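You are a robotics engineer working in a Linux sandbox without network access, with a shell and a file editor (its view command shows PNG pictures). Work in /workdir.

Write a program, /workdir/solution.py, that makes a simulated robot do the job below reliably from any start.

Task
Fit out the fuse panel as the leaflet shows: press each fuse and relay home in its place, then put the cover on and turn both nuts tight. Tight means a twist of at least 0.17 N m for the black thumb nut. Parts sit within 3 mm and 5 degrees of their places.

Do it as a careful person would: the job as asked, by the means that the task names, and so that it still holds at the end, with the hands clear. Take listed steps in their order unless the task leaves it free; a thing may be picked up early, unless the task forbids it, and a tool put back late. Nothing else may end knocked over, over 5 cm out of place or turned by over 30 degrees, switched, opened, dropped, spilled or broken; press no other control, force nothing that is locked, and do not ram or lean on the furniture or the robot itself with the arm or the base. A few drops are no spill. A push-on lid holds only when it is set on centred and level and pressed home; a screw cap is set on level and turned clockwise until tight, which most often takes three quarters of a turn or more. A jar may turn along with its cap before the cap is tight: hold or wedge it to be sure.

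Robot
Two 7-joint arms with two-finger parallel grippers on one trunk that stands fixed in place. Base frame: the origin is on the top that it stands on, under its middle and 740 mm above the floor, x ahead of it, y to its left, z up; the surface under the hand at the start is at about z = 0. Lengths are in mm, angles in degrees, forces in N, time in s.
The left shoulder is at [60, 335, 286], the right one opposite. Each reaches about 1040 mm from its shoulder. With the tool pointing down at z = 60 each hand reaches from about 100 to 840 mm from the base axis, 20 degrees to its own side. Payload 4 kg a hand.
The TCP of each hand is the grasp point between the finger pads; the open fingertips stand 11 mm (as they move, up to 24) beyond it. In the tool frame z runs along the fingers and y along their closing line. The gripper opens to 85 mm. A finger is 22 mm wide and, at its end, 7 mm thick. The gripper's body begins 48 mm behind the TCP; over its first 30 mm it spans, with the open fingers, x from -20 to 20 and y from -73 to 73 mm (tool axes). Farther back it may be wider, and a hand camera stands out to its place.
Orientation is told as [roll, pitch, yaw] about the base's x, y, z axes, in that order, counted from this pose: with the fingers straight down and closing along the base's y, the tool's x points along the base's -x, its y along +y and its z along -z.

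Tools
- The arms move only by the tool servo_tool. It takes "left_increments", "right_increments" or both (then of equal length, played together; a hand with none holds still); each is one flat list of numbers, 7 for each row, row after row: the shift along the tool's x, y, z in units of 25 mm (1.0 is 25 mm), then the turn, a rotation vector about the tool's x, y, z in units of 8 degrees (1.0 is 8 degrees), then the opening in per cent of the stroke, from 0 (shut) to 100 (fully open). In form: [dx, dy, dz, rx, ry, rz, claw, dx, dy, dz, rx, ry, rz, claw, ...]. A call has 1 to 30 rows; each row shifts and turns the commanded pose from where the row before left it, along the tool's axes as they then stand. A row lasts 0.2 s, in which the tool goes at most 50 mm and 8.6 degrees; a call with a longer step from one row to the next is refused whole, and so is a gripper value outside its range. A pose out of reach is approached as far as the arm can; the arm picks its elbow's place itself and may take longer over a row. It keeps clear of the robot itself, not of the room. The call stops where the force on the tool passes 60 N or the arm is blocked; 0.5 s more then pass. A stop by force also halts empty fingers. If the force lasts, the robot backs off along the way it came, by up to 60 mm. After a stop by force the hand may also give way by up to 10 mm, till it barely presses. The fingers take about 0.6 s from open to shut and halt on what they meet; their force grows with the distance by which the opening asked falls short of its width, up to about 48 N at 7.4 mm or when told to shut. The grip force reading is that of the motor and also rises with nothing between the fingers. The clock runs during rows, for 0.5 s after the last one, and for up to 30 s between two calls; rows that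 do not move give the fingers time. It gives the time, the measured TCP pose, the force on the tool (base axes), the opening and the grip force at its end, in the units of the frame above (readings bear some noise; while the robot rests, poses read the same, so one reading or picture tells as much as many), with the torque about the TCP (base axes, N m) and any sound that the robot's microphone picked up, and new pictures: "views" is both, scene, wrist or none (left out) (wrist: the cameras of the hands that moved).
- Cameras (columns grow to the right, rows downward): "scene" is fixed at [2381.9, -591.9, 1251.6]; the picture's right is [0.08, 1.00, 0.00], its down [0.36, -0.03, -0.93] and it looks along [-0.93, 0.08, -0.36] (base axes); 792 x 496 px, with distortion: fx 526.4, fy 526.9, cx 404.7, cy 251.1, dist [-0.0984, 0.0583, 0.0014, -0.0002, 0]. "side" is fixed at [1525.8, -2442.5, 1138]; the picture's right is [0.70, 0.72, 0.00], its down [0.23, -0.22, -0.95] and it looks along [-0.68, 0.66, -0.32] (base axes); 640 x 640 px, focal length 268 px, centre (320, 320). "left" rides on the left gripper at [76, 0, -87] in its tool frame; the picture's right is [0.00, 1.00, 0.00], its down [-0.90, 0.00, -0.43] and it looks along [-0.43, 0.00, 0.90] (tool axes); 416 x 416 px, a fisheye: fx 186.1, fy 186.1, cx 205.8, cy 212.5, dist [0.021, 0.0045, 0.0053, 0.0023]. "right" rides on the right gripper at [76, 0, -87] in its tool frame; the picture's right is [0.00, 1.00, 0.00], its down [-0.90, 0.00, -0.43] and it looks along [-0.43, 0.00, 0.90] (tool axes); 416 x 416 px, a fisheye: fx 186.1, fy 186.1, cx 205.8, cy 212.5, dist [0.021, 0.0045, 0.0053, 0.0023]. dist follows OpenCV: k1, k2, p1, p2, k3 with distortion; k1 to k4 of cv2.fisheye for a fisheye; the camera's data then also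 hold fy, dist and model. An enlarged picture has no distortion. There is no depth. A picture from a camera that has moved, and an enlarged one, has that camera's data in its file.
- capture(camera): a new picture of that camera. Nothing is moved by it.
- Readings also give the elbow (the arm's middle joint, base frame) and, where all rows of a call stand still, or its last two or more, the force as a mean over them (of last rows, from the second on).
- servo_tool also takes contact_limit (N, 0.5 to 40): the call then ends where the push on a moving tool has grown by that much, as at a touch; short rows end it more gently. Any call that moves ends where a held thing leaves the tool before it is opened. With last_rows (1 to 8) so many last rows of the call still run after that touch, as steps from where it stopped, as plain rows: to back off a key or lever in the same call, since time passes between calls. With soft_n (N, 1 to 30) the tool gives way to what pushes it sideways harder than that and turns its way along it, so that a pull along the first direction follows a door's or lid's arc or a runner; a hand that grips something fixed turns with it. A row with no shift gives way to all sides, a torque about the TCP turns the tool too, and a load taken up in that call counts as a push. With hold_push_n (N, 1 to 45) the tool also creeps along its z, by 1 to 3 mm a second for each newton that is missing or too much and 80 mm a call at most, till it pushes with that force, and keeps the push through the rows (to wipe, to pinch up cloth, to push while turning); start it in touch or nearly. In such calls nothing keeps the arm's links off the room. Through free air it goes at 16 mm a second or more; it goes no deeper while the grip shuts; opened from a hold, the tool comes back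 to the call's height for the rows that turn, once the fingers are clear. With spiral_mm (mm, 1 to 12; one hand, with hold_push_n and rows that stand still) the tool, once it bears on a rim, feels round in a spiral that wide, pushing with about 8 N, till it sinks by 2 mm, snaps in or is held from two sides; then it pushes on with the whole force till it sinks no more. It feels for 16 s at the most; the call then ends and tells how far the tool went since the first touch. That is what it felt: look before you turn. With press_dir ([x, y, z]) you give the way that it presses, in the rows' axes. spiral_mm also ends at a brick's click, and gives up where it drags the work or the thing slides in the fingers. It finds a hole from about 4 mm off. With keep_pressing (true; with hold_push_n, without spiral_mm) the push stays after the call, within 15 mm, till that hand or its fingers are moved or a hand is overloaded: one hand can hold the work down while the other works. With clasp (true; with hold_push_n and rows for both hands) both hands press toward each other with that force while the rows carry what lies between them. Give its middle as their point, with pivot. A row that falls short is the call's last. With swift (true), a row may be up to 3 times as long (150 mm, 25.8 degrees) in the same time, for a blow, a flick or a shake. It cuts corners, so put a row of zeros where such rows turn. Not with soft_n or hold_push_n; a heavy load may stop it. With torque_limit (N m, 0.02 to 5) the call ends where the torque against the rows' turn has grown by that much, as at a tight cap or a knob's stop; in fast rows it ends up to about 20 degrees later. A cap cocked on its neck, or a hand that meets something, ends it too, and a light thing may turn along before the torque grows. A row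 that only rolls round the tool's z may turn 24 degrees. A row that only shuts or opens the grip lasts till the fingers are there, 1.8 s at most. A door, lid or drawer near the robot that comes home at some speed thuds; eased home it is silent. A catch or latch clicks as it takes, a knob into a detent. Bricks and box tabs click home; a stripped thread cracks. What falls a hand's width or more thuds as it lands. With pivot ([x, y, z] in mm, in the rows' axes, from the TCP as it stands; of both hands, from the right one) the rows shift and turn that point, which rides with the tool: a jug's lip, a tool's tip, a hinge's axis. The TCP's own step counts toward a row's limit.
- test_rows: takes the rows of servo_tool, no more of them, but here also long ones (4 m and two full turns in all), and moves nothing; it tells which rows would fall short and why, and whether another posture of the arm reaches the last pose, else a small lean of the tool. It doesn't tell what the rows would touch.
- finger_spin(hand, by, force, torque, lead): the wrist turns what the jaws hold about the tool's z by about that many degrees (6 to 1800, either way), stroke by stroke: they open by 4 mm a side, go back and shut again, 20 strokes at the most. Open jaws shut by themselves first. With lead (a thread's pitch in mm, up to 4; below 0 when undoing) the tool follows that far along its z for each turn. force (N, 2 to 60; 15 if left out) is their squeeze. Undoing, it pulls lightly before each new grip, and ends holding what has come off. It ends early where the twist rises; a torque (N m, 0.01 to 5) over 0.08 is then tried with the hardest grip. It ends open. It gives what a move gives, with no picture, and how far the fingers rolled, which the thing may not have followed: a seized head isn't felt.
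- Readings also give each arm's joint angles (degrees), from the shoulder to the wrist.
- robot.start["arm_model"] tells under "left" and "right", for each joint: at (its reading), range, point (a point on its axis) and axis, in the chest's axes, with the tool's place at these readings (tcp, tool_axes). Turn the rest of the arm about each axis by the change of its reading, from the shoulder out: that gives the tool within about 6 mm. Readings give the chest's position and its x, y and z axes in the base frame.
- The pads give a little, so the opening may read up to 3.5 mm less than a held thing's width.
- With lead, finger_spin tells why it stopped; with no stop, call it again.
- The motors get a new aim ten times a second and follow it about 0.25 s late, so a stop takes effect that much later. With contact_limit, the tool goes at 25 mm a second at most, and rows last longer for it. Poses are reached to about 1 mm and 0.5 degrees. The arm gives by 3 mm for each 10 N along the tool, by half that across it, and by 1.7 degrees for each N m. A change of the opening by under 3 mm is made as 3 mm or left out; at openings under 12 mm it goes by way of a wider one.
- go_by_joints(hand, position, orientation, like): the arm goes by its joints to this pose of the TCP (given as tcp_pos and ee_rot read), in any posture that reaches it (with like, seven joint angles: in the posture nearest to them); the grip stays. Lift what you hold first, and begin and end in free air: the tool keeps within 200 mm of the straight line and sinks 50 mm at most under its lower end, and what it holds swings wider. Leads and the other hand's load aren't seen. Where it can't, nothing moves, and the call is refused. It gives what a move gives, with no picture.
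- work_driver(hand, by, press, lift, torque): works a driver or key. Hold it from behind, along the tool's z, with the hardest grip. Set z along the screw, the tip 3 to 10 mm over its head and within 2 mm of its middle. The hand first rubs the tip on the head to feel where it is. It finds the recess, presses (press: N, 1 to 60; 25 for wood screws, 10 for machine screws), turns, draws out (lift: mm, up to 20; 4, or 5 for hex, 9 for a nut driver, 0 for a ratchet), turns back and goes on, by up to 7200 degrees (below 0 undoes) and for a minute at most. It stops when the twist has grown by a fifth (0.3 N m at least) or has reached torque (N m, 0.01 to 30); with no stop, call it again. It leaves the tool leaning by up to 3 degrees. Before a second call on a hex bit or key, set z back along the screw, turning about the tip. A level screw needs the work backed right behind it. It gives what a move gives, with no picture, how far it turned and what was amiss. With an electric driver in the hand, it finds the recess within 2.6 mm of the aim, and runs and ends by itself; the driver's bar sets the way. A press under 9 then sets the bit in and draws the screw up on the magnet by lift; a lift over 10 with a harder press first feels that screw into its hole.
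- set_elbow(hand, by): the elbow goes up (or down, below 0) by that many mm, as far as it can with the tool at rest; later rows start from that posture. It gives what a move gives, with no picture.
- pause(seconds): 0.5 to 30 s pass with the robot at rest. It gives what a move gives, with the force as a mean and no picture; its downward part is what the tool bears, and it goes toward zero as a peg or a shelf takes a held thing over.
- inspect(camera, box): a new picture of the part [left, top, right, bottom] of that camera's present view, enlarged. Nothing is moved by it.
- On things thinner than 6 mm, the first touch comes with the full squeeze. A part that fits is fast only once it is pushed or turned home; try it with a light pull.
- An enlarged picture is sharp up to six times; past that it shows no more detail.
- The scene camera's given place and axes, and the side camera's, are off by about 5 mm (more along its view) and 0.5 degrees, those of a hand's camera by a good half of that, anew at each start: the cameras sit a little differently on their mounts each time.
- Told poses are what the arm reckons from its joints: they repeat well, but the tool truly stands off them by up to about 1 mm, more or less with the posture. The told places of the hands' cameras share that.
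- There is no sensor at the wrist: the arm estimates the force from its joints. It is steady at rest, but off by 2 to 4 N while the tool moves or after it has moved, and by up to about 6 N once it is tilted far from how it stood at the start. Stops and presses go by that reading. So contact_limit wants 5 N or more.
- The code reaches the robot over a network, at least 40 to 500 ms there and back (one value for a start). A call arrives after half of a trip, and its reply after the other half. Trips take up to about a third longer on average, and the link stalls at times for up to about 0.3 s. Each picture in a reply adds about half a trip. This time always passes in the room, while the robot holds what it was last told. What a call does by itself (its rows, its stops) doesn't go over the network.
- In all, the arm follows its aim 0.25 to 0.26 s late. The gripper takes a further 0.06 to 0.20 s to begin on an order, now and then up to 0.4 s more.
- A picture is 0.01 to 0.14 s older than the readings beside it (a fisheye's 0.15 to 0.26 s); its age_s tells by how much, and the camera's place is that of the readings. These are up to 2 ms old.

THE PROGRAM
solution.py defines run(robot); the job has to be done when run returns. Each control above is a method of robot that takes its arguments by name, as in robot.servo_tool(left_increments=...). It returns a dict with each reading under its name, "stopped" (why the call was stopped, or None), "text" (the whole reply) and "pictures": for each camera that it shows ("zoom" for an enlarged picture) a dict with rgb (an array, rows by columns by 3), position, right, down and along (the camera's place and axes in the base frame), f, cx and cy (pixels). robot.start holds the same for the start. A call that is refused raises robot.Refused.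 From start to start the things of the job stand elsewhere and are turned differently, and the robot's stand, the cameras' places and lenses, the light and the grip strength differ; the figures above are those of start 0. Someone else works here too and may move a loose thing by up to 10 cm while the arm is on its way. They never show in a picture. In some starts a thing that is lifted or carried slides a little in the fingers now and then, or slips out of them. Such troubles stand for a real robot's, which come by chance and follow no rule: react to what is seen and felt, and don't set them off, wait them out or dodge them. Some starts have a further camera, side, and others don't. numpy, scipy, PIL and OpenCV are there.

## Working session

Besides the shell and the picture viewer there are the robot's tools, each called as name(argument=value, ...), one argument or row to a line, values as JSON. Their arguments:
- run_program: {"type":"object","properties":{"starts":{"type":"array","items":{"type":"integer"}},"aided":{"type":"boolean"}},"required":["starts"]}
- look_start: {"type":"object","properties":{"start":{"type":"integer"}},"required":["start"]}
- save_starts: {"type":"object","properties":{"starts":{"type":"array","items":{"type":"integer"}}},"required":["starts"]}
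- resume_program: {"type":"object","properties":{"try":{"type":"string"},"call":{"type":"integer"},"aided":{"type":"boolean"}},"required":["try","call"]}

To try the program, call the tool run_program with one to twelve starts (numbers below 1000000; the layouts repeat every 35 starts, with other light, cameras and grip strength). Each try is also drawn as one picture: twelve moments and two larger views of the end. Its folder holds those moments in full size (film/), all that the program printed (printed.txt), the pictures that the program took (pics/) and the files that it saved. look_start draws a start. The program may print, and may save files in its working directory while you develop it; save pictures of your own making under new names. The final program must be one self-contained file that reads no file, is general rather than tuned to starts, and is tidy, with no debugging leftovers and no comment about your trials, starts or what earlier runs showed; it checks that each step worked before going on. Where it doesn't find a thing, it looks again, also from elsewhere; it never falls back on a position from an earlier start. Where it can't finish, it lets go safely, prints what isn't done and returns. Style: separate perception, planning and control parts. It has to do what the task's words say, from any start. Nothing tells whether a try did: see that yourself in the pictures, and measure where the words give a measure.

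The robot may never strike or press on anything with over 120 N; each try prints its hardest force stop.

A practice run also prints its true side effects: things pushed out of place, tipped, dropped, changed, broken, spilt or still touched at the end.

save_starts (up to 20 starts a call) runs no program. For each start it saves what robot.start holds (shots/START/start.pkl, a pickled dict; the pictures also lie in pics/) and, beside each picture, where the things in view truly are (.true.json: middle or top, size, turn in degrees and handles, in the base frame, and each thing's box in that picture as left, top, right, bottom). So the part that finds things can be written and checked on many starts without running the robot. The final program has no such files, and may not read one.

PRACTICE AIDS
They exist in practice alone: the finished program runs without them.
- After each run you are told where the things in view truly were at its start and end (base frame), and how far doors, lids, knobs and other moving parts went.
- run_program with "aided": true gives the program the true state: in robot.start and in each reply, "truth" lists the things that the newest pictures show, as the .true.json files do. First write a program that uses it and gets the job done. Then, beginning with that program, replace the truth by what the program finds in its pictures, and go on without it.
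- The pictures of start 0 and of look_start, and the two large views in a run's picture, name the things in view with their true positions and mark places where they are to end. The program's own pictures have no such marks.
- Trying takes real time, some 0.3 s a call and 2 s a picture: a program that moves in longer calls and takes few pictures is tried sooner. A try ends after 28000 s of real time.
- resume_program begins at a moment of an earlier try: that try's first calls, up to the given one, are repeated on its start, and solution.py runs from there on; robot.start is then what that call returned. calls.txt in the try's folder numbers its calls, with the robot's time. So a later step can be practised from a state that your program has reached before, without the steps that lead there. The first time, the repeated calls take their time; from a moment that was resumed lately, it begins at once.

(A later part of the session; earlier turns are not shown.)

```bash
cd /workdir && cat dev/src/a_head.py dev/src/b_models.py
```

```text
"""Fit out the fuse panel: relays, fuses, cover and thumb nuts, in the leaflet's order.

The parts lie on their sides, so one hand picks a part from above and passes it to the other, which
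takes it by its head and presses it home. Lengths are in mm, angles in degrees, poses are 4x4
matrices in the base frame unless a name says otherwise.
"""
import itertools
from dataclasses import dataclass, field
from functools import cache, cached_property

import cv2
import numpy as np
from scipy import ndimage
from scipy.optimize import least_squares
from scipy.sparse.csgraph import dijkstra
from scipy.spatial import ConvexHull
from scipy.spatial.transform import Rotation

# ======================================================================================
# Geometry
# ======================================================================================

X, Y, Z = np.eye(3)
DOWN = np.diag([-1.0, 1.0, -1.0])


def length(v):
    return np.sqrt(dot(v, v))


def unit(v):
    return v / np.maximum(length(v), 1e-9)[..., None]


def dot(a, b):
    return np.einsum("...i,...i", a, b)


def rotation(vector):
    """Rotation matrix (or a stack of them) from a rotation vector."""
    matrices = Rotation.from_rotvec(np.reshape(vector, (-1, 3)), degrees=True).as_matrix()
    return matrices.reshape(*np.shape(vector), 3)


def turn(axis, degrees):
    return rotation(np.asarray(degrees)[..., None] * axis)


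def rotvec(R):
    return Rotation.from_matrix(R).as_rotvec(degrees=True)


def swing(a, b):
    """The shortest rotation that takes direction a to direction b."""
    return turn(unit(np.cross(a, b)), angle_between(a, b))


def angle_between(a, b):
    return np.degrees(np.arccos(np.clip(dot(unit(a), unit(b)), -1, 1)))


def heading(v):
    return np.degrees(np.arctan2(v[1], v[0]))


def pose(p=(0, 0, 0), R=np.eye(3)):
    """Pose (or a stack of them) from positions and rotations."""
    p, R = np.asarray(p, float), np.asarray(R, float)
    T = np.zeros(np.broadcast_shapes(p.shape[:-1], R.shape[:-2]) + (4, 4))
    T[..., :3, :3], T[..., :3, 3], T[..., 3, 3] = R, p, 1
    return T


def inverse(T):
    return np.linalg.inv(T)


def place(T, points):
    """Points given in the frame T (or in each of a stack), seen from outside."""
    points = np.asarray(points, float)
    moved = points @ np.swapaxes(T[..., :3, :3], -1, -2)
    return moved + (T[..., :3, 3] if points.ndim == 1 else T[..., None, :3, 3])


def shifted(T, by):
    return pose(T[..., :3, 3] + by, T[..., :3, :3])


def at_height(T, z):
    return shifted(T, (z - T[2, 3]) * Z)


def nudged(T, step):
    """T shifted by step[:3] and turned about its own origin by the rotation vector step[3:]."""
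    return pose(T[..., :3, 3] + step[..., :3], rotation(step[..., 3:]) @ T[..., :3, :3])


def difference(T, start):
    """The step for which nudged(start, step) is T."""
    return np.r_[T[:3, 3] - start[:3, 3], rotvec(T[:3, :3] @ start[:3, :3].T)]


def apart(A, B):
    """Distance and angle between two poses."""
    step = difference(A, B)
    return np.linalg.norm(step[:3]), np.linalg.norm(step[3:])


def line(start, goal):
    """Poses along a straight way, each as far from the last as the tool goes in one row."""
    distance, angle = apart(goal, start)
    count = int(max(distance / 45, angle / 8)) + 1
    return nudged(start, np.outer(np.arange(1, count + 1) / count, difference(goal, start)))


def tool_axes(yaw, pointing=-Z):
    """Tool orientation: fingers down, turned by yaw, then leant to point the given way."""
    return swing(-Z, np.asarray(pointing, float)) @ turn(Z, yaw) @ DOWN


def grid(*axes):
    return np.stack(np.meshgrid(*axes, indexing="ij"), -1).reshape(-1, len(axes)).astype(float)


def spins(count):
    """Poses that divide a full turn about z evenly."""
    return pose(R=turn(Z, np.arange(count) * 360 / count))


def extent(e):
    return (-e, e) if np.isscalar(e) else e


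def box(x, y, z):
    """A box, as the map from the cube of half width 1; each extent is a half width or two limits."""
    limits = np.array([extent(x), extent(y), extent(z)], float)
    return pose(limits.mean(1), np.diag(np.ptp(limits, axis=1) / 2))


def post(radius, z):
    """Four boxes that together enclose a cylinder closely."""
    return spins(8)[:4] @ box(radius, 0.41 * radius, z)


def bulk(boxes):
    """Half widths of boxes along the base axes."""
    return np.abs(boxes[..., :3, :3]).sum(-1)


def clearance(bodies, obstacles, enough):
    """The gap between each body (a row of boxes) and the obstacles, up to enough; below 0 they overlap."""
    between = bodies[:, :, None, :3, 3] - obstacles[:, :3, 3]
    near = (np.abs(between) < bulk(bodies)[:, :, None] + bulk(obstacles) + enough).all(-1)
    body, member, obstacle = np.nonzero(near)
    sides = np.concatenate([bodies[body, member, :3, :3], obstacles[obstacle, :3, :3]], -1)
    rows = np.swapaxes(sides, 1, 2)
    crossed = np.cross(rows[:, :3, None], rows[:, None, 3:]).reshape(-1, 9, 3)
    axes = unit(np.concatenate([rows, crossed], 1) + 1e-6)
    gaps = np.abs(dot(axes, between[near][:, None])) - np.abs(axes @ sides).sum(-1)
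    least = np.full(len(bodies), float(enough))
    np.minimum.at(least, body, gaps.max(-1))
    return least


# ======================================================================================
# Models: what the things of the job look like and where they belong
# ======================================================================================


def cuboid(x, y, z):
    return grid(extent(x), extent(y), extent(z))


def drum(radius, z, sides=36):
    ring = radius * turn(Z, np.arange(sides) * 360 / sides) @ X
    return np.vstack([ring + level * Z for level in extent(z)])


def blade(at, yaw, width, reach):
    """Corners of a flat contact with a tapered tip."""
    corners = np.vstack([cuboid(width / 2, 0.4, (0, reach - 1.8)), cuboid(width / 2 - 1.2, 0.2, [reach])])
    return place(pose(at, turn(Z, yaw)), corners)


def sheet(z):
    return z - 0.02, z + 0.02


@dataclass
class Piece:
    """The convex hull of some corners, grown by a rounding. No colour means the thing's own."""
    corners: np.ndarray
    colour: str = None
    rounding: float = 0.0
    creases: bool = False

    @cached_property
    def hull(self):
        return ConvexHull(self.corners)

    @cached_property
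    def edges(self):
        """Points along the edges, with the edge's direction and the normals on either side."""
        normals, rows = self.hull.equations[:, :3], []
        for i, neighbours in enumerate(self.hull.neighbors):
            for j in neighbours:
                if i < j and normals[i] @ normals[j] < 0.9999:
                    a, b = self.corners[np.intersect1d(*self.hull.simplices[[i, j]])]
                    n = round(length(b - a) / 0.7)
                    rows += [(a + (b - a) * (k + 0.5) / n, unit(b - a), *normals[[i, j]]) for k in range(n)]
        return np.swapaxes(rows, 0, 1)

    @cached_property
    def skin(self):
        """Points spread over the faces, with their normals."""
        random = np.random.default_rng(0)
        triangles = self.corners[self.hull.simplices]
        area = length(np.cross(triangles[:, 1] - triangles[:, 0], triangles[:, 2] - triangles[:, 0]))
        chosen = random.choice(len(area), int(12 * area.sum() ** 0.3), p=area / area.sum())
        points = np.einsum("nk,nki->ni", random.dirichlet([1, 1, 1], len(chosen)), triangles[chosen])
        return points, self.hull.equations[chosen, :3]

    def outline(self, eye, margin=0.0):
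        """Points and directions of the edges that show from the eye."""
        points, tangents, left, right = self.edges
        sees_left, sees_right = dot(left, eye - points) > 0, dot(right, eye - points) > 0
        rim = sees_left != sees_right
        crease = sees_left & sees_right & (dot(left, right) < 0.6) & self.creases
        outward = unit(np.cross(tangents, eye - points))
        outward *= np.sign(dot(outward, left + right))[:, None]
        points = points + (self.rounding + margin) * np.where(rim[:, None], outward, unit(left + right))
        return np.c_[points, tangents][rim | crease]

    def hides(self, points, eye):
        planes = np.unique(self.hull.equations.round(5), axis=0)
        outside = points @ planes[:, :3].T + planes[:, 3] - self.rounding
        slope = unit(eye - points) @ planes[:, :3].T + 1e-9
        crossing = -outside / slope
        return np.where(slope < 0, crossing, 0.1).max(1) < np.where(slope > 0, crossing, np.inf).min(1)


class Shape:
    """Pieces, with a sample of the edges and faces that show from each of many directions."""

    def __init__(self, pieces, samples=80, directions=500, solid=True):
        self.pieces, self.samples, self.solid = pieces, samples, solid
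        heights = np.linspace(-1, 1, directions)
        round_about = turn(Z, 137.508 * np.arange(len(heights))) @ X
        self.directions = round_about * np.sqrt(1 - heights**2)[:, None] + np.outer(heights, Z)
        self.corners = np.vstack([piece.corners for piece in pieces])
        self.pins = [piece for piece in pieces if piece.colour == "brass"]
        self.colours = list(dict.fromkeys(piece.colour for piece in pieces)) + ["not brass"] * bool(self.pins)

    @cached_property
    def aspects(self):
        return [np.array(table, np.float32) for table in zip(*map(self.aspect, 170 * self.directions))]

    def aspect(self, eye):
        edges, faces = [], [(0, 0, 0, -1)]
        for piece in self.pieces:
            points, normals = piece.skin
            points = points[(dot(normals, eye - points) > 0) & (piece.colour != "any")]
            colour = np.full(len(points), self.colours.index(piece.colour))
            for found, rows in ((edges, piece.outline(eye)), (faces, np.c_[points, colour])):
                for other in self.pieces:
                    if other is not piece and self.solid:
                        rows = rows[~other.hides(rows[:, :3], eye)]
                found += list(rows)
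        for pin in self.pins:
            beside = pin.outline(eye, margin=1.2)[:, :3]
            for other in self.pins:
                beside = beside[~other.hides(2 * beside - eye, eye)]
            faces += [(*point, len(self.colours) - 1) for point in beside]
        edges, faces = np.array(edges), np.array(faces)
        apparent = np.cumsum(length(np.cross(edges[:, 3:], eye - edges[:, :3])))
        return (edges[np.searchsorted(apparent, np.linspace(0, apparent[-1], self.samples))],
                faces[np.linspace(0, len(faces) - 1, self.samples).astype(int)])

    def seen_from(self, eye, poses):
        """For each pose: edge rows (point, direction) and face rows (point, colour number)."""
        toward = np.einsum("ni,nij->nj", eye - poses[:, :3, 3], poses[:, :3, :3])
        nearest = np.argmax(toward @ self.directions.T, axis=1)
        return [table[nearest] for table in self.aspects]


@dataclass(eq=False)
class Pinch:
    """A way to hold a thing: the jaws close along the frame's y, and must cover a share of the contacts."""
    frame: np.ndarray
    width: float
    contacts: np.ndarray
    share: float


def pinches_round(frames, width, x, z, share):
    contacts = grid(np.linspace(*extent(x), 7), [0], np.linspace(*extent(z), 9))
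    return [Pinch(frame, width, contacts, share) for frame in frames]


def pinch_endwise(body, pins, tips, share=0.7):
    frame = pose(pins / 2 * Z, turn(X, 90))
    return Pinch(frame, body + pins, np.c_[tips, np.zeros(len(tips))] @ frame[:3, :3], share)


@dataclass(eq=False)
class Form:
    """The build of a thing. Its frame lies in the middle of what the fingers hold, with z into its seat."""
    shape: Shape
    socket: Shape  # what shows of its empty seat
    boxes: np.ndarray
    pinches: list
    rests: np.ndarray  # the poses in which it lies on a level top, but for its heading
    twins: np.ndarray  # turns that leave it looking nearly the same
    hold: float  # z down to which the fingertips reach when it is put in place
    stroke: float  # how far it goes down from meeting its seat to being home
    ways: int = 1  # in how many headings it fits its seat

    @cached_property
    def radius(self):
        return length(place(self.boxes, cuboid(1, 1, 1))).max()


def pin_pieces(layout, z, width, reach, colour):
    return [Piece(blade((*at, z), yaw, width, reach), colour) for at, yaw in layout]


def socket_shape(layout, z, plate, slot):
    holes = [place(pose((*at, 0), turn(Z, yaw)), cuboid(slot / 2, 1, sheet(z))) for at, yaw in layout]
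    return Shape([Piece(corners, "any") for corners in [cuboid(*plate, sheet(z)), *holes]], 120, 1, solid=False)


FUSE_PINS = [((-8.3, 0), 0), ((8.3, 0), 0)]
RELAY_PINS = [((0, -8.4), 90), ((-8.4, 0), 90), ((8.4, 0), 90), ((0, 8.4), 0)]
FLASHER_PINS = [((0, -8.4), 0), ((-8.4, 2), 90), ((8.4, 2), 90)]
CUBE_TURNS = pose(R=Rotation.create_group("O").as_matrix())

FUSE = Form(
    Shape([Piece(cuboid(14.1, 3.95, (-10.3, -7.8)), rounding=0.5, creases=True),
           Piece(cuboid(13.5, 3.4, (-7.8, 10.3)), rounding=0.5, creases=True),
           *pin_pieces(FUSE_PINS, 10.8, 8, 12.7, "any")]),
    socket_shape(FUSE_PINS, 10.8, (14.35, 3.3), 9.2),
    np.array([box(14.6, 4.45, 10.8), box(12.3, 0.4, (10.8, 23.5))]),
    [*pinches_round(spins(4)[1:2], 29.2, 4, 10, 0.18), *pinches_round(spins(1), 8.9, 14, 10, 0.25),
     pinch_endwise(21.6, 12.7, [(-7, 0), (7, 0)], 0.52)],
    pose(np.outer([4.45, 14.6, 23.5], Z), [turn(X, 90), turn(Y, 90), DOWN]), CUBE_TURNS, hold=5.2, stroke=12.7, ways=2)
RELAY = Form(
    Shape([Piece(cuboid(13, 13, 12), rounding=1, creases=True), *pin_pieces(RELAY_PINS, 13, 6.3, 11.5, "brass")], 120),
    socket_shape(RELAY_PINS, 13, (13.9, 13.9), 7.4),
    np.array([box(14, 14, 13), box(8.8, (-11.5, 8.8), (13, 24.5))]),
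    [*pinches_round(spins(4)[:2], 28, 13, 12, 0.15), pinch_endwise(26, 11.5, [at for at, _ in RELAY_PINS])],
    pose(14 * Z, turn(X, 90)) @ spins(4), CUBE_TURNS, hold=4, stroke=11.5)
FLASHER = Form(
    Shape([Piece(drum(13.9, (-15.75, 13)), rounding=1, creases=True), Piece(drum(14.9, (14.25, 16.25)), "any", 0.5),
           *pin_pieces(FLASHER_PINS, 16.75, 6.3, 11.5, "brass")], 120),
    socket_shape(FLASHER_PINS, 16.75, (13.9, 13.9), 7.4),
    np.array([*post(15, 16.75), box(8.8, (-8.8, 5.2), (16.75, 28.25))]),
    [*pinches_round(spins(36)[:18], 30, 2, 14, 0.35), pinch_endwise(33.5, 11.5, [at for at, _ in FLASHER_PINS])],
    pose(15.4 * Z, turn(X, 90)) @ spins(6), spins(24), hold=3, stroke=11.5)
NUT = Form(
    Shape([Piece(drum(11.3, 5), creases=True), Piece(drum(3.7, sheet(-5.1), 24), "any"), Piece(drum(7.5, (5, 10)))]),
    Shape([Piece(np.vstack([drum(3, (-2.7, 10), 24), drum(2.3, [-3.5], 24)]), "any", creases=True)]),
    np.array([*post(12, 5), box(6, 6, (5, 10))]),
    [*pinches_round(spins(24)[:12], 23.5, 1, 4.5, 0.4), pinch_endwise(10, 5, grid([-5, 5], [-5, 5]))],
    np.array([pose(10 * Z, DOWN), pose(5 * Z)]), CUBE_TURNS, hold=1.5, stroke=13)
COVER = Form(
    Shape([Piece(cuboid(27.5, 5.6, 7), "any", rounding=2), Piece(cuboid(91.5, 77.5, sheet(9)), "any"),
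           *(Piece(cuboid(17.2, 13, sheet(55)) + x * X, "any") for x in (-108.7, 108.7)),
           *(Piece(drum(3.6, sheet(55), 24) + x * X, "any") for x in (-114, 114))], 300, solid=False),
    None,
    np.array([box(30, 8, 9), box(91.5, 77.5, (9, 59)), box(126, 13, (55, 59))]),
    [*pinches_round(spins(1), 16, 10, 8, 0.4), *pinches_round(spins(4)[1:2], 60, 7, 8, 0.5)],
    pose(59 * Z, DOWN)[None], spins(1), hold=6, stroke=17.5, ways=2)
PLUGS = FUSE, RELAY, FLASHER

# The panel's frame lies on the table under the middle of its inner row of fuses.
SOCKET_HEIGHT = 24
STUDS = pose([(-114, 2, 0), (114, 2, 0)])
FIXTURES = np.array([
    box(128, (-80, 84), (0, 4)), box(87.5, (-72.5, 76.5), (0, SOCKET_HEIGHT)),
    *(stud @ solid for stud in STUDS for solid in (*post(10, (0, 14)), box(3, 3, (0, 31.5)))),
    box((-334, -164), (-76.5, 15), (0, 17)), box((-345, -154), (-76.5, 15), (0, 3)),
    box((-339, -163), (50.5, 90.5), (0, 16)), box((-349.5, -153), (50.5, 90.5), (0, 3))])
EASEL = np.array([pose(R=turn(X, -18)) @ box((-5, 430), (0, 150), (0, 300))])
TABLE = box(2000, 2000, (-100, 0))
TRUNK = np.array([*post(50, (0, 70)), box((-100, 73), 28, (68, 105)),
                  pose(105 * Z, turn(Y, -14)) @ box(22, 22, (0, 900)),
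                  *(solid for y in (-330, 330) for solid in shifted(post(50, (0, 190)), (60, y, 0)))])


@dataclass(eq=False)
class Kind:
    name: str
    form: Form
    colour: str
    seats: np.ndarray  # in the panel's frame


def fuse_kind(colour):
    rows = {0: "yellow blue green orange yellow green", -46: "green yellow red yellow blue orange"}
    at = [(28 * i - 70, y, SOCKET_HEIGHT + 10.8)
          for y, row in rows.items() for i, name in enumerate(row.split()) if name == colour]
    return Kind(f"{colour} fuse", FUSE, colour, pose(at, tool_axes(90)))


LEAFLET = [
    *(Kind(f"{colour} relay", RELAY, colour, pose([(x, 52, SOCKET_HEIGHT + 13)], DOWN))
      for colour, x in (("brown", -66), ("white", -22), ("black", 22))),
    Kind("flasher relay", FLASHER, "silver", pose([(66, 52, SOCKET_HEIGHT + 16.75)], DOWN)),
    *map(fuse_kind, ("yellow", "green", "orange", "red", "blue")),
    Kind("cover", COVER, "black", pose([(0, 2, 73)], DOWN)),
    Kind("thumb nut", NUT, "black", STUDS @ spins(2) @ pose(28.5 * Z, DOWN))]
PANEL = Shape([Piece(place(seat, piece.corners), "any") for kind in LEAFLET if kind.form in PLUGS
               for seat in kind.seats for piece in kind.form.socket.pieces], 600, 1, solid=False)


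@dataclass(eq=False)
class Thing:
    kind: Kind
    T: np.ndarray
    score: float = 1.0

    @property
    def boxes(self):
        return self.T @ self.kind.form.boxes
```

```bash
cd /workdir && cat dev/src/c_see.py; cat dev/dbg.py dev/hard.py dev/ed.py dev/res.py dev/l.sh
```

```text
# ======================================================================================
# Perception: pictures, and poses fitted to their edges and colours
# ======================================================================================

# Ranges of hue, saturation and brightness, after the table's grey has been scaled to (1, 1, 1).
COLOURS = {
    "red": ((-15, 8), (0.65, 1), (0.4, 9)),
    "orange": ((17, 40), (0.75, 1), (0.6, 9)),
    "brown": ((12, 24), (0.45, 0.68), (0.35, 1.4)),
    "brass": ((38, 44), (0.55, 1), (0.25, 9)),
    "yellow": ((46, 64), (0.65, 1), (0.6, 9)),
    "green": ((115, 160), (0.55, 1), (0.3, 9)),
    "blue": ((205, 235), (0.6, 1), (0.4, 9)),
    "white": ((-60, 300), (0, 0.12), (1.1, 9)),
    "black": ((-60, 300), (0, 0.2), (0, 0.6)),
    "silver": ((-60, 300), (0, 0.2), (0.5, 9)),
}
EDGE_BINS = 12
FREE = 1e3


class View:
    """One undistorted picture and the pose of the camera that took it."""

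    def __init__(self, picture, T, grey):
        self.image = picture["rgb"].astype(np.float32) / np.float32(grey)
        self.T, self.f = T, picture["f"]
        self.centre = np.array([picture["cx"], picture["cy"]])
        self.size = np.array(self.image.shape[1::-1])
        self.colour_maps = {}

    def project(self, points):
        q = (points - self.T[:3, 3]) @ self.T[:3, :3]
        return q[..., :2] / np.maximum(q[..., 2:], 1) * self.f + self.centre

    def pixels(self, points):
        """Rows and columns of the points, and whether they are in the picture."""
        at = np.rint(self.project(points)).astype(int)
        within = np.clip(at, 0, self.size - 1)
        return within[..., 1], within[..., 0], (at == within).all(-1)

    def rays(self, at):
        xy = (at - self.centre) / self.f
        return xy @ self.T[:3, :2].T + self.T[:3, 2]

    def colour(self, name):
        """How well each pixel matches a named colour, from 0 to 1."""
        if name.startswith("not "):
            return 1 - self.colour(name[4:])
        if name not in self.colour_maps:
            hsv = cv2.cvtColor(cv2.blur(self.image, (3, 3)), cv2.COLOR_RGB2HSV)
            hsv[..., 0] = (hsv[..., 0] + 60) % 360 - 60
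            low, high = np.float32(COLOURS[name]).T
            excess = np.maximum(low - hsv, hsv - high) / np.float32([4, 0.28, 0.25])
            self.colour_maps[name] = np.clip(1 - excess, 0, 1).prod(-1)
        return self.colour_maps[name]

    def share(self, colour, points, size):
        """How much of a patch of the given size round each point has the colour."""
        if not len(points):
            return np.zeros(0)
        pixels = int(size * self.f / length(points.mean(0) - self.T[:3, 3])) + 1
        v, u, inside = self.pixels(points)
        return inside * cv2.blur(self.colour(colour), (pixels, pixels))[v, u]

    @cached_property
    def edges(self):
        """Pixels and normal directions of the sharp edges; soft shadows are left out."""
        def gradient(blur):
            level = np.log(cv2.GaussianBlur(self.image, (0, 0), blur) + 0.3)
            return cv2.Sobel(level, -1, 1, 0, scale=500) + 1j * cv2.Sobel(level, -1, 0, 1, scale=500)

        fine = gradient(1.0)
        fine = np.take_along_axis(fine, np.abs(fine).argmax(-1)[..., None], -1)[..., 0]
        strength = np.abs(fine)
        floor = np.clip(4 * np.percentile(strength, 30), 28, 50)
        found = cv2.Canny(fine.real.astype(np.int16), fine.imag.astype(np.int16), floor, 2 * floor, L2gradient=True)
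        sharp = strength > 1.3 * np.abs(gradient(3.0)).max(-1)
        leading = strength > 0.35 * ndimage.maximum_filter(strength, 1 + 2 * int(np.clip(self.f / 200, 1, 6)))
        rows, columns = np.nonzero((found > 0) & sharp & leading)
        return np.c_[columns, rows], np.angle(fine[rows, columns], deg=True)

    @cached_property
    def nearest_edges(self):
        """For each direction and pixel, the nearest edge pixel that runs about that way."""
        at, normals = self.edges
        nearest = np.full((EDGE_BINS, *self.image.shape[:2], 2), -999, np.int16)
        for i in range(EDGE_BINS):
            chosen = at[np.abs((normals - i * 180 / EDGE_BINS + 90) % 180 - 90) < 19]
            if len(chosen):
                blank = np.ones(self.image.shape[:2], np.uint8)
                blank[chosen[:, 1], chosen[:, 0]] = 0
                _, labels = cv2.distanceTransformWithLabels(blank, cv2.DIST_L2, 5, labelType=cv2.DIST_LABEL_PIXEL)
                nearest[i] = chosen[labels - 1]
        return nearest

    def match(self, shape, poses):
        """Pair the shape's edge points with edges of the picture.

        Returns the points, the normals of the planes in which the camera sees the edges, the
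        offsets from the points to the rays of their partners, and which points are in the picture.
        """
        rows = shape.seen_from(self.T[:3, 3], poses)[0]
        points = place(poses, rows[..., :3])
        sight = points - self.T[:3, 3]
        normals = unit(np.cross(sight, rows[..., 3:] @ np.swapaxes(poses[:, :3, :3], 1, 2)))
        direction = np.arctan2(normals @ self.T[:3, 1], normals @ self.T[:3, 0])
        v, u, inside = self.pixels(points)
        rays = unit(self.rays(self.nearest_edges[np.rint(direction / np.pi * EDGE_BINS).astype(int) % EDGE_BINS, v, u]))
        return points, normals, rays * length(sight)[..., None] - sight, inside


def align(shape, start, views, slack, reaches, axes=np.eye(3), moved=0.0):
    """Draw poses onto the pictures' edges, from up to each reach in turn.

    slack tells how far they are likely to be off: along the three axes, then about them.
    Returns the poses, and how unlikely each has become.
    """
    frame = np.kron(np.eye(2), axes)
    stiffness = frame @ np.diag(1 / np.square(slack)) @ frame.T
    moved = np.broadcast_to(moved, (len(start), 6)) @ frame.T
    poses = nudged(start, moved)
    for reach in reaches:
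        H, g = np.tile(stiffness + 0.02 * np.eye(6), (len(start), 1, 1)), -moved @ stiffness
        for view in views:
            points, normals, offsets, inside = view.match(shape, poses)
            J = np.concatenate([normals, np.radians(np.cross(points - poses[:, None, :3, 3], normals))], -1)
            weights = inside * 60 / shape.samples / reach / (1 + dot(offsets, offsets) / reach**2) ** 2
            weighted = np.swapaxes(J * weights[..., None], 1, 2)
            H += weighted @ J
            g += dot(weighted, dot(offsets, normals)[:, None])
        step = np.linalg.solve(H, g[..., None])[..., 0]
        poses, moved = nudged(poses, step), moved + step
    return poses, dot(moved @ stiffness, moved)


def edge_score(shape, poses, views, tolerance):
    """The share of the shape's edges that the pictures show, for each pose."""
    hits, seen = np.zeros((2, len(poses)))
    for view in views:
        _, _, offsets, inside = view.match(shape, poses)
        hits += np.sum(inside * np.exp(-dot(offsets, offsets) / tolerance**2), 1)
        seen += inside.sum(1)
    return hits / np.maximum(seen, shape.samples)


def colour_score(shape, colour, poses, views):
    """How well the shape's faces have their colours in the pictures, for each pose."""
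    names = [name or colour for name in shape.colours]
    hits, seen = np.zeros((2, len(names), len(poses)))
    for view in views:
        rows = shape.seen_from(view.T[:3, 3], poses)[1]
        v, u, inside = view.pixels(place(poses, rows[..., :3]))
        for i, name in enumerate(names):
            if name != "any":
                mine = inside & (rows[..., 3] == i)
                hits[i] += np.sum(mine * view.colour(name)[v, u], 1)
                seen[i] += mine.sum(1)
    return np.sqrt(np.prod((hits + 0.5) / (seen + 0.5), 0))


def ranked(shape, colour, poses, views, tolerance, keep):
    """The best of the poses and their scores, from 0 to 1; best first."""
    scores = np.concatenate([edge_score(shape, some, views, tolerance) * colour_score(shape, colour, some, views)
                             for some in np.array_split(poses, len(poses) // 500 + 1)])
    sunk = -(poses[:, 2, :3] @ shape.corners.T + poses[:, 2, 3:]).min(1)
    scores *= np.clip(1.3 - sunk / (3 + 5 * tolerance), 0, 1)
    order = np.argsort(-scores)[:keep]
    return poses[order], scores[order]


def best_fit(shape, colour, guesses, views, slack, twins=spins(1), reach=4.0, tolerance=0.6):
    """The pose that explains the pictures best, worked out from rough guesses, and its score."""
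    poses, _ = ranked(shape, colour, guesses, views, reach, 24000 // shape.samples)
    poses, _ = align(shape, poses, views, slack, np.geomspace(reach, tolerance, 8))
    random = np.random.default_rng(0)
    for _ in range(2):
        poses, _ = ranked(shape, colour, poses, views, tolerance, 4)
        steps = random.normal(size=(12, len(poses), 6)) * np.minimum(np.divide(slack, 3), [1, 1, 1, 3, 3, 3])
        poses = np.vstack([*nudged(poses, steps), *(poses[:, None] @ twins)])
        poses, _ = align(shape, poses, views, slack, np.geomspace(3, 0.7, 7) * tolerance)
    poses, scores = ranked(shape, colour, poses, views, tolerance, 1)
    return poses[0], scores[0]


def refine(shape, colour, T, views, slack, axes=np.eye(3), twins=spins(1)):
    """A pose that is known to about the slack, corrected from the pictures, and its score."""
    count = 120 + 12 * len(twins)
    trials = np.random.default_rng(0).normal(size=(count, 6)) * slack * np.linspace(0, 1.5, count)[:, None]
    poses, oddness = align(shape, np.resize(T @ twins, (count, 4, 4)), views, slack, np.geomspace(2, 0.3, 9), axes, trials)
    scores = edge_score(shape, poses, views, 0.5) * colour_score(shape, colour, poses, views)
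    best = np.argmax(scores - 0.004 * oddness)
    return poses[best], scores[best]


LEVEL = [FREE, FREE, 3, 0.3, 0.3, FREE]
LOOSE = [FREE] * 6


def find_panel(view, about):
    """The panel's pose in a wide picture, and its score."""
    guesses = grid(np.arange(-100, 101, 4), np.arange(-60, 61, 4), [-8, 0, 8])
    guesses = pose(about + guesses * (X + Y), turn(Z, guesses[:, 2]))
    return best_fit(PANEL, None, guesses, [view], [FREE, FREE, 8, 0.5, 0.5, FREE], reach=3, tolerance=1.2)


def calibrate(views, panel):
    """From pictures of the panel: the camera's true pose in its told frame, the panel's pose, and the misfit."""
    sightings = []
    for view in views:
        guesses = shifted(panel, grid(np.arange(-15, 16, 2.5), np.arange(-15, 16, 2.5), [0]))
        seen, quality = best_fit(PANEL, None, guesses, [view], [FREE, FREE, 10, 1, 1, 3], reach=2.5)
        points, normals, offsets, inside = (found[0] for found in view.match(PANEL, seen[None]))
        good = inside & (length(offsets) < 0.7) & (quality > 0.4)
        rays = unit(points + offsets - view.T[:3, 3])
        planes = unit(normals - rays * dot(normals, rays)[:, None]) @ view.T[:3, :3]
        sightings.append((view.T, place(inverse(seen), points[good]), planes[good]))

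    def unpack(values):
        return nudged(np.eye(4), values[:6]), pose((*values[6:8], 0), turn(Z, values[8]))

    def misfit(values):
        mount, T = unpack(values)
        errors = [dot(planes, place(inverse(told @ mount) @ T, points)) for told, points, planes in sightings]
        return np.concatenate([*errors, values[:6] / [4, 4, 4, 0.5, 0.5, 0.5]])

    solved = least_squares(misfit, np.r_[np.zeros(6), panel[:2, 3], heading(panel[:3, 0])])
    return (*unpack(solved.x), solved.fun.std() if len(solved.fun) > 800 else np.inf)


def floor_under(points, fixtures):
    """The height of the fixture, if any, that stands on each point of the table."""
    within = (np.abs(place(inverse(fixtures), points + Z)) < 1).all(-1)
    return np.max(within * (fixtures[:, 2, 3] + fixtures[:, 2, 2])[:, None], axis=0)


def resting_poses(form, points, headings):
    return shifted((spins(headings)[:, None] @ form.rests).reshape(-1, 4, 4), points[:, None]).reshape(-1, 4, 4)


def spot(view, kind, points):
    """Things of a kind that seem to lie at some of the given points of the floor."""
    form = kind.form
    points = points[view.share(kind.colour, points + 1.3 * form.rests[0, :3, 3], 20) > (0.12 if form is NUT else 0.25)]
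    poses = resting_poses(form, points, 1 if form is NUT else 18)
    if form.shape.pins:
        poses = poses[view.share("brass", place(poses, form.boxes[-1, :3, 3]), 10) > 0.08]
    if not len(poses):
        return []
    poses, _ = ranked(form.shape, kind.colour, poses, [view], 4, 400)
    poses, _ = align(form.shape, poses, [view], [FREE, FREE, 1.5, 6, 6, FREE], np.geomspace(4, 1, 7))
    poses, scores = ranked(form.shape, kind.colour, poses, [view], 1, 400)
    return distinct([Thing(kind, T, score) for T, score in zip(poses, scores) if score > 0.1])


def spot_cover(view, kind, points):
    """The cover, if it seems to stand at one of the given points of the table."""
    points = points[view.share(kind.colour, points + COVER.rests[0, :3, 3], 10) > 0.3]
    if not len(points):
        return []
    guesses = resting_poses(COVER, points[::len(points) // 150 + 1], 61)[::2]
    return [Thing(kind, *best_fit(COVER.shape, kind.colour, guesses, [view], LEVEL, reach=10, tolerance=1.5))]


def distinct(things):
    """Of things that lie on each other, only the best scoring; best first."""
    kept = []
    for thing in sorted(things, key=lambda thing: -thing.score):
        if all(length((thing.T - other.T)[:2, 3]) > 20 for other in kept):
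            kept.append(thing)
    return kept


def locate(thing, views):
    """The thing as close pictures from several sides show it: lying level, or else in any attitude."""
    form, colour = thing.kind.form, thing.kind.colour
    foot = np.r_[thing.T[:2, 3], max(place(thing.T, form.shape.corners)[:, 2].min(), 0)]
    around = foot + grid([-8, 0, 8], [-8, 0, 8], [0])
    if form is COVER:
        return Thing(thing.kind, *best_fit(form.shape, colour, resting_poses(form, around, 90), views, LEVEL, reach=8,
                                           tolerance=1.6))
    level, level_score = best_fit(form.shape, colour, resting_poses(form, around, 18), views, LEVEL)
    cloud = foot + grid(np.arange(-21, 22, 3), np.arange(-21, 22, 3), np.arange(3, 34, 3))
    likely = np.min([view.share(colour, cloud, 20) for view in views], 0) - length(cloud - thing.T[:3, 3]) / 150
    tumbled = pose(np.resize(cloud[np.argsort(-likely)[:30]], (3000, 3)), Rotation.random(3000, 0).as_matrix())
    leans = np.random.default_rng(0).normal(size=(500, 2, 6)) * [3, 3, 4, 20, 20, 20]
    guesses = np.vstack([*nudged(np.array([level, thing.T]), leans), tumbled])
    loose, loose_score = best_fit(form.shape, colour, guesses, views, LOOSE, form.twins)
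    if level_score > loose_score - 0.04:
        return Thing(thing.kind, level, level_score)
    return Thing(thing.kind, loose, loose_score)


def find_leaflet(views, panel):
    """The frame at the near end of the leaflet's foot, which is the first long line left of the panel."""
    rays = [(view.T[:3, 3], view.rays(view.edges[0])) for view in views]
    points = np.vstack([eye - sight * eye[2] / sight[:, 2:] for eye, sight in rays])
    points = points[(points[:, 1] > panel[1, 3] + 125) & (length(points - (500, 200, 0)) < 400)]
    lines = []
    for R in turn(Z, np.arange(-30, 30, 0.5)):
        along, across = np.floor((points @ R)[:, :2] / (4, 3)).T
        row, cell = np.divmod(np.unique(1000 * across + along + 100), 1000)
        ends = np.flatnonzero(np.abs(np.diff(cell, append=1e9)) + 9 * np.diff(row, append=1e9) > 3)
        for first, last in zip(np.r_[0, ends + 1], ends):
            if last - first > 50:
                lines.append((last - first, pose(R @ (4 * (cell[first] - 100), 3 * row[first], 0), R)))
    middles = np.array([place(T, 2 * count * X)[1] for count, T in lines])
    nearest = [line for line, middle in zip(lines, middles) if middle < middles.min() + 25]
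    return max(nearest, key=lambda line: line[0], default=(0, None))[1]


# ---------------------------------------------------------------- development only
import pickle, time, builtins, traceback
_log = open('log.txt', 'w')
np.set_printoptions(precision=2, suppress=True, linewidth=200)
_state = dict(t=0, n=0, calls=0, t0=time.time())
def log(*a): builtins.print(f"[{_state['t']:.0f}s c{_state['calls']}]", *a, file=_log, flush=True)
_note, _look = Arm.note, Arm.look
def _note2(self, reply):
    _note(self, reply); _state['t'] = reply['t']; _state['calls'] += reply is not self.robot.start
    ex = [l[:230] for l in reply['text'].split('\n') if l and not l.startswith(('left_', 'right_', 'chest', 't:', 'stops so far', 'head pan')) and 'joints allow' not in l]
    if ex and reply is not self.robot.start: log('   TEXT', self.side, ex)
def _look2(self, target, radius):
    v = _look(self, target, radius); _state['calls'] += 1; v.n = _state['n']; _state['n'] += 1
    with open('views.pkl', 'ab') as f: pickle.dump(dict(n=v.n, T=v.T, f=v.f, centre=v.centre, grey=self.grey, side=self.side, tool=self.T, target=np.array(target), radius=radius, width=self.width), f)
    return v
Arm.note, Arm.look = _note2, _look2
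def keep(tag, **k):
    with open('events.pkl', 'ab') as f: pickle.dump(dict(tag=tag, **k), f)
_init = Arm.__init__
def _init2(self, robot, side):
    if side not in robot.start['pictures']: robot.start['pictures'][side] = robot.capture(camera=side)['pictures'][side]; _state['calls'] += 1
    _init(self, robot, side)
Arm.__init__ = _init2
def print(*a): log('PRINT', *a)
def _fmt(x):
    if isinstance(x, Arm): return x.side[0].upper()
    if isinstance(x, Thing): return f"<{x.kind.name} {x.T[:3,3].round(1)} up{x.T[2,:3]} s={x.score:.2f}>"
    if isinstance(x, Kind): return x.name
    if isinstance(x, Hold): return f"hold{x.T[:3,3].round(1)}z{x.T[:3,2]}w{x.width}"
    if isinstance(x, np.ndarray): return str(x[:3, 3].round(1)) if x.shape == (4, 4) else str(x.round(1)) if x.size < 8 else '..'
    if isinstance(x, (list, tuple)): return '..'
    return f'{x:.1f}' if isinstance(x, float) else str(x)
def _trace(cls, name, before=False):
    f = getattr(cls, name)
    def g(self, *a, **k):
        if before: log(name.upper(), *map(_fmt, a))
        r = f(self, *a, **k)
        if not before: log('  ', name, *map(_fmt, a), '->', _fmt(r), *((_fmt(self), self.T[:3, 3].round(1), 'F', self.force, 'w', self.width) if cls is Arm else ()))
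        return r
    setattr(cls, name, g)
for _n in ('pick', 'set_down', 'hand_over', 'plug_in', 'recover', 'survey', 'look_round', 'put_cover', 'screw_on', 'drag', 'press_home', 'tighten'):
    if hasattr(Job, _n): _trace(Job, _n, True)
for _n in ('feel', 'feel_round', 'shut', 'settle'): _trace(Arm, _n)
_SHAPES = [k.form.shape for k in LEAFLET] + [k.form.socket for k in LEAFLET] + [PANEL]
_refine, _locate, _calibrate, _fit = refine, locate, calibrate, Job.fit
def refine(shape, colour, T, views, slack, axes=np.eye(3), twins=spins(1)):
    S, s = _refine(shape, colour, T, views, slack, axes, twins)
    log('   refine v', views[0].n, difference(S, T) @ np.kron(np.eye(2), axes), f'{s:.2f}')
    keep('refine', shape=_SHAPES.index(shape), colour=colour, T=T, views=[v.n for v in views], slack=slack, axes=axes, twins=twins, S=S, s=s)
    return S, s
def locate(thing, views):
    r = _locate(thing, views); log('   locate v', views[0].n, f'{thing.score:.2f}', thing.T[:2, 3].round(), _fmt(r))
    keep('locate', shape=LEAFLET.index(thing.kind), T=thing.T, views=[v.n for v in views], S=r.T, s=r.score); return r
def calibrate(views, panel):
    m, P, e = _calibrate(views, panel); log('cal', difference(m, np.eye(4)), P[:3, 3], f'{heading(P[:3, 0]):.2f} {e:.2f}'); return m, P, e
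def _dump(job):
    f = lambda L: [(LEAFLET.index(t.kind), t.T, t.score) for t in L]
    return dict(arms=[(a.mount, a.base, a.grey, a.aim, a.opening) for a in job.arms], panel=job.scene.panel, leaflet=job.scene.leaflet, sighted=f(job.scene.sighted), seated=f(job.scene.seated))
def _restore(job, d):
    f = lambda L: [Thing(LEAFLET[k], T, s) for k, T, s in L]
    for a, v in zip(job.arms, d['arms']): a.mount, a.base, a.grey, a.aim, a.opening = v; a.T = a.base @ a.T
    job.scene = Scene(d['panel'], d['leaflet'], f(d['sighted']), f(d['seated'])); job.surveys = 1
def _fit2(self, kind, seat):
    log('==== FIT', kind.name, seat[:3, 3].round(1), f"real {time.time() - _state['t0']:.0f}", *(a.joints.round() for a in self.arms)); keep('state', calls=_state['calls'], **_dump(self))
    return _fit(self, kind, seat)
Job.fit = _fit2
_run = run
def run(robot):
    try: _run(robot)
    except BaseException:
        log(traceback.format_exc()); builtins.print(traceback.format_exc()[-80:])
_travel = Job.travel
def _travel2(self, arm, goals):
    try: return _travel(self, arm, goals)
    except Setback as e:
        keep('travel', msg=str(e), side=arm.side, goals=goals, now=[(a.T, a.joints, a.width, a.hold and (LEAFLET.index(a.hold.kind), a.hold.T, a.hold.width)) for a in self.arms], **_dump(self)); raise
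Job.travel = _travel2
_survey = Job.survey
def _survey2(self):
    if self.surveys > 3: raise SystemExit('too many surveys')
    _survey(self)
Job.survey = _survey2
def _work(self):
    sc = self.scene
    H = [(clearance(t.boxes[None], sc.fixed()[1:], 30)[0] - 40 * (length(t.T[:3, 3]) < 125), t) for k in LEAFLET if k.form in PLUGS for t in sc.loose(k)]
    H = [t for g, t in sorted(H, key=lambda h: h[0]) if g < 3][:HARD]
    log('PRINT hard', *(f"{t.kind.colour}{place(inverse(sc.panel), t.T[:3, 3])[:2].astype(int)}" for t in H))
    for t in H:
        sc.sighted.sort(key=lambda o: not (o.kind is t.kind and apart(o.T, t.T)[0] < 20))
        self.fit(t.kind, sc.vacant(t.kind)[0])
Job.work = _work
ATTEMPTS = 3; HARD = 4
def sub(f,*pairs):
    f='/workdir/dev/src/'+f+'.py' if '/' not in f else f
    s=open(f).read()
    for a,b in zip(pairs[::2],pairs[1::2]):
        if isinstance(a,tuple):
            assert s.count(a[0])==1,(s.count(a[0]),a[0]);i=s.index(a[0]);j=s.index(a[1],i+1) if a[1] else len(s);s=s[:i]+b+s[j:]
        else:
            assert s.count(a)==1,(s.count(a),a);s=s.replace(a,b)
    open(f,'w').write(s)
"""res.py RUN index [extra files]: builds solution.py that resumes from the index-th saved state"""
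import sys,os,pickle;sys.path.insert(0,'/workdir/dev')
from v import *
R=Run(sys.argv[1]);S=[e for e in R.events if e['tag']=='state'][int(sys.argv[2])]
open('/workdir/tmp/state.py','w').write(f"STATE = pickle.loads({pickle.dumps(S)!r})\ndef _run(robot):\n    job = Job(robot); _restore(job, STATE); job.work()\n")
os.system('/workdir/dev/build.sh solution.py dev/dbg.py tmp/state.py '+' '.join(sys.argv[3:]));print(R.d,'call',S['calls'])
#!/bin/sh
# l.sh RUN from_time to_time [width]: compact log
awk -v a=${2:-0} -v b=${3:-99999} '/^\[/{t=substr($1,2)+0} t>=a&&t<=b' /workdir/runs/$1/log.txt | sed -E "s/'stops so far: [0-9]*'(, )?//; s/'head pan[^']*'(, )?//" | grep -v -E '^    |^ \[|TEXT [a-z]* \[\]|TEXT [a-z]* \["stopped in row.*as was asked' | sed -E 's/, "stopped in row.*as was asked.*//; s/settle (\[[^]]*\]).*/settle \1/; s/ +/ /g; s/\[ /[/g; s/-?0\. /0 /g' | cut -c1-${4:-170}
```

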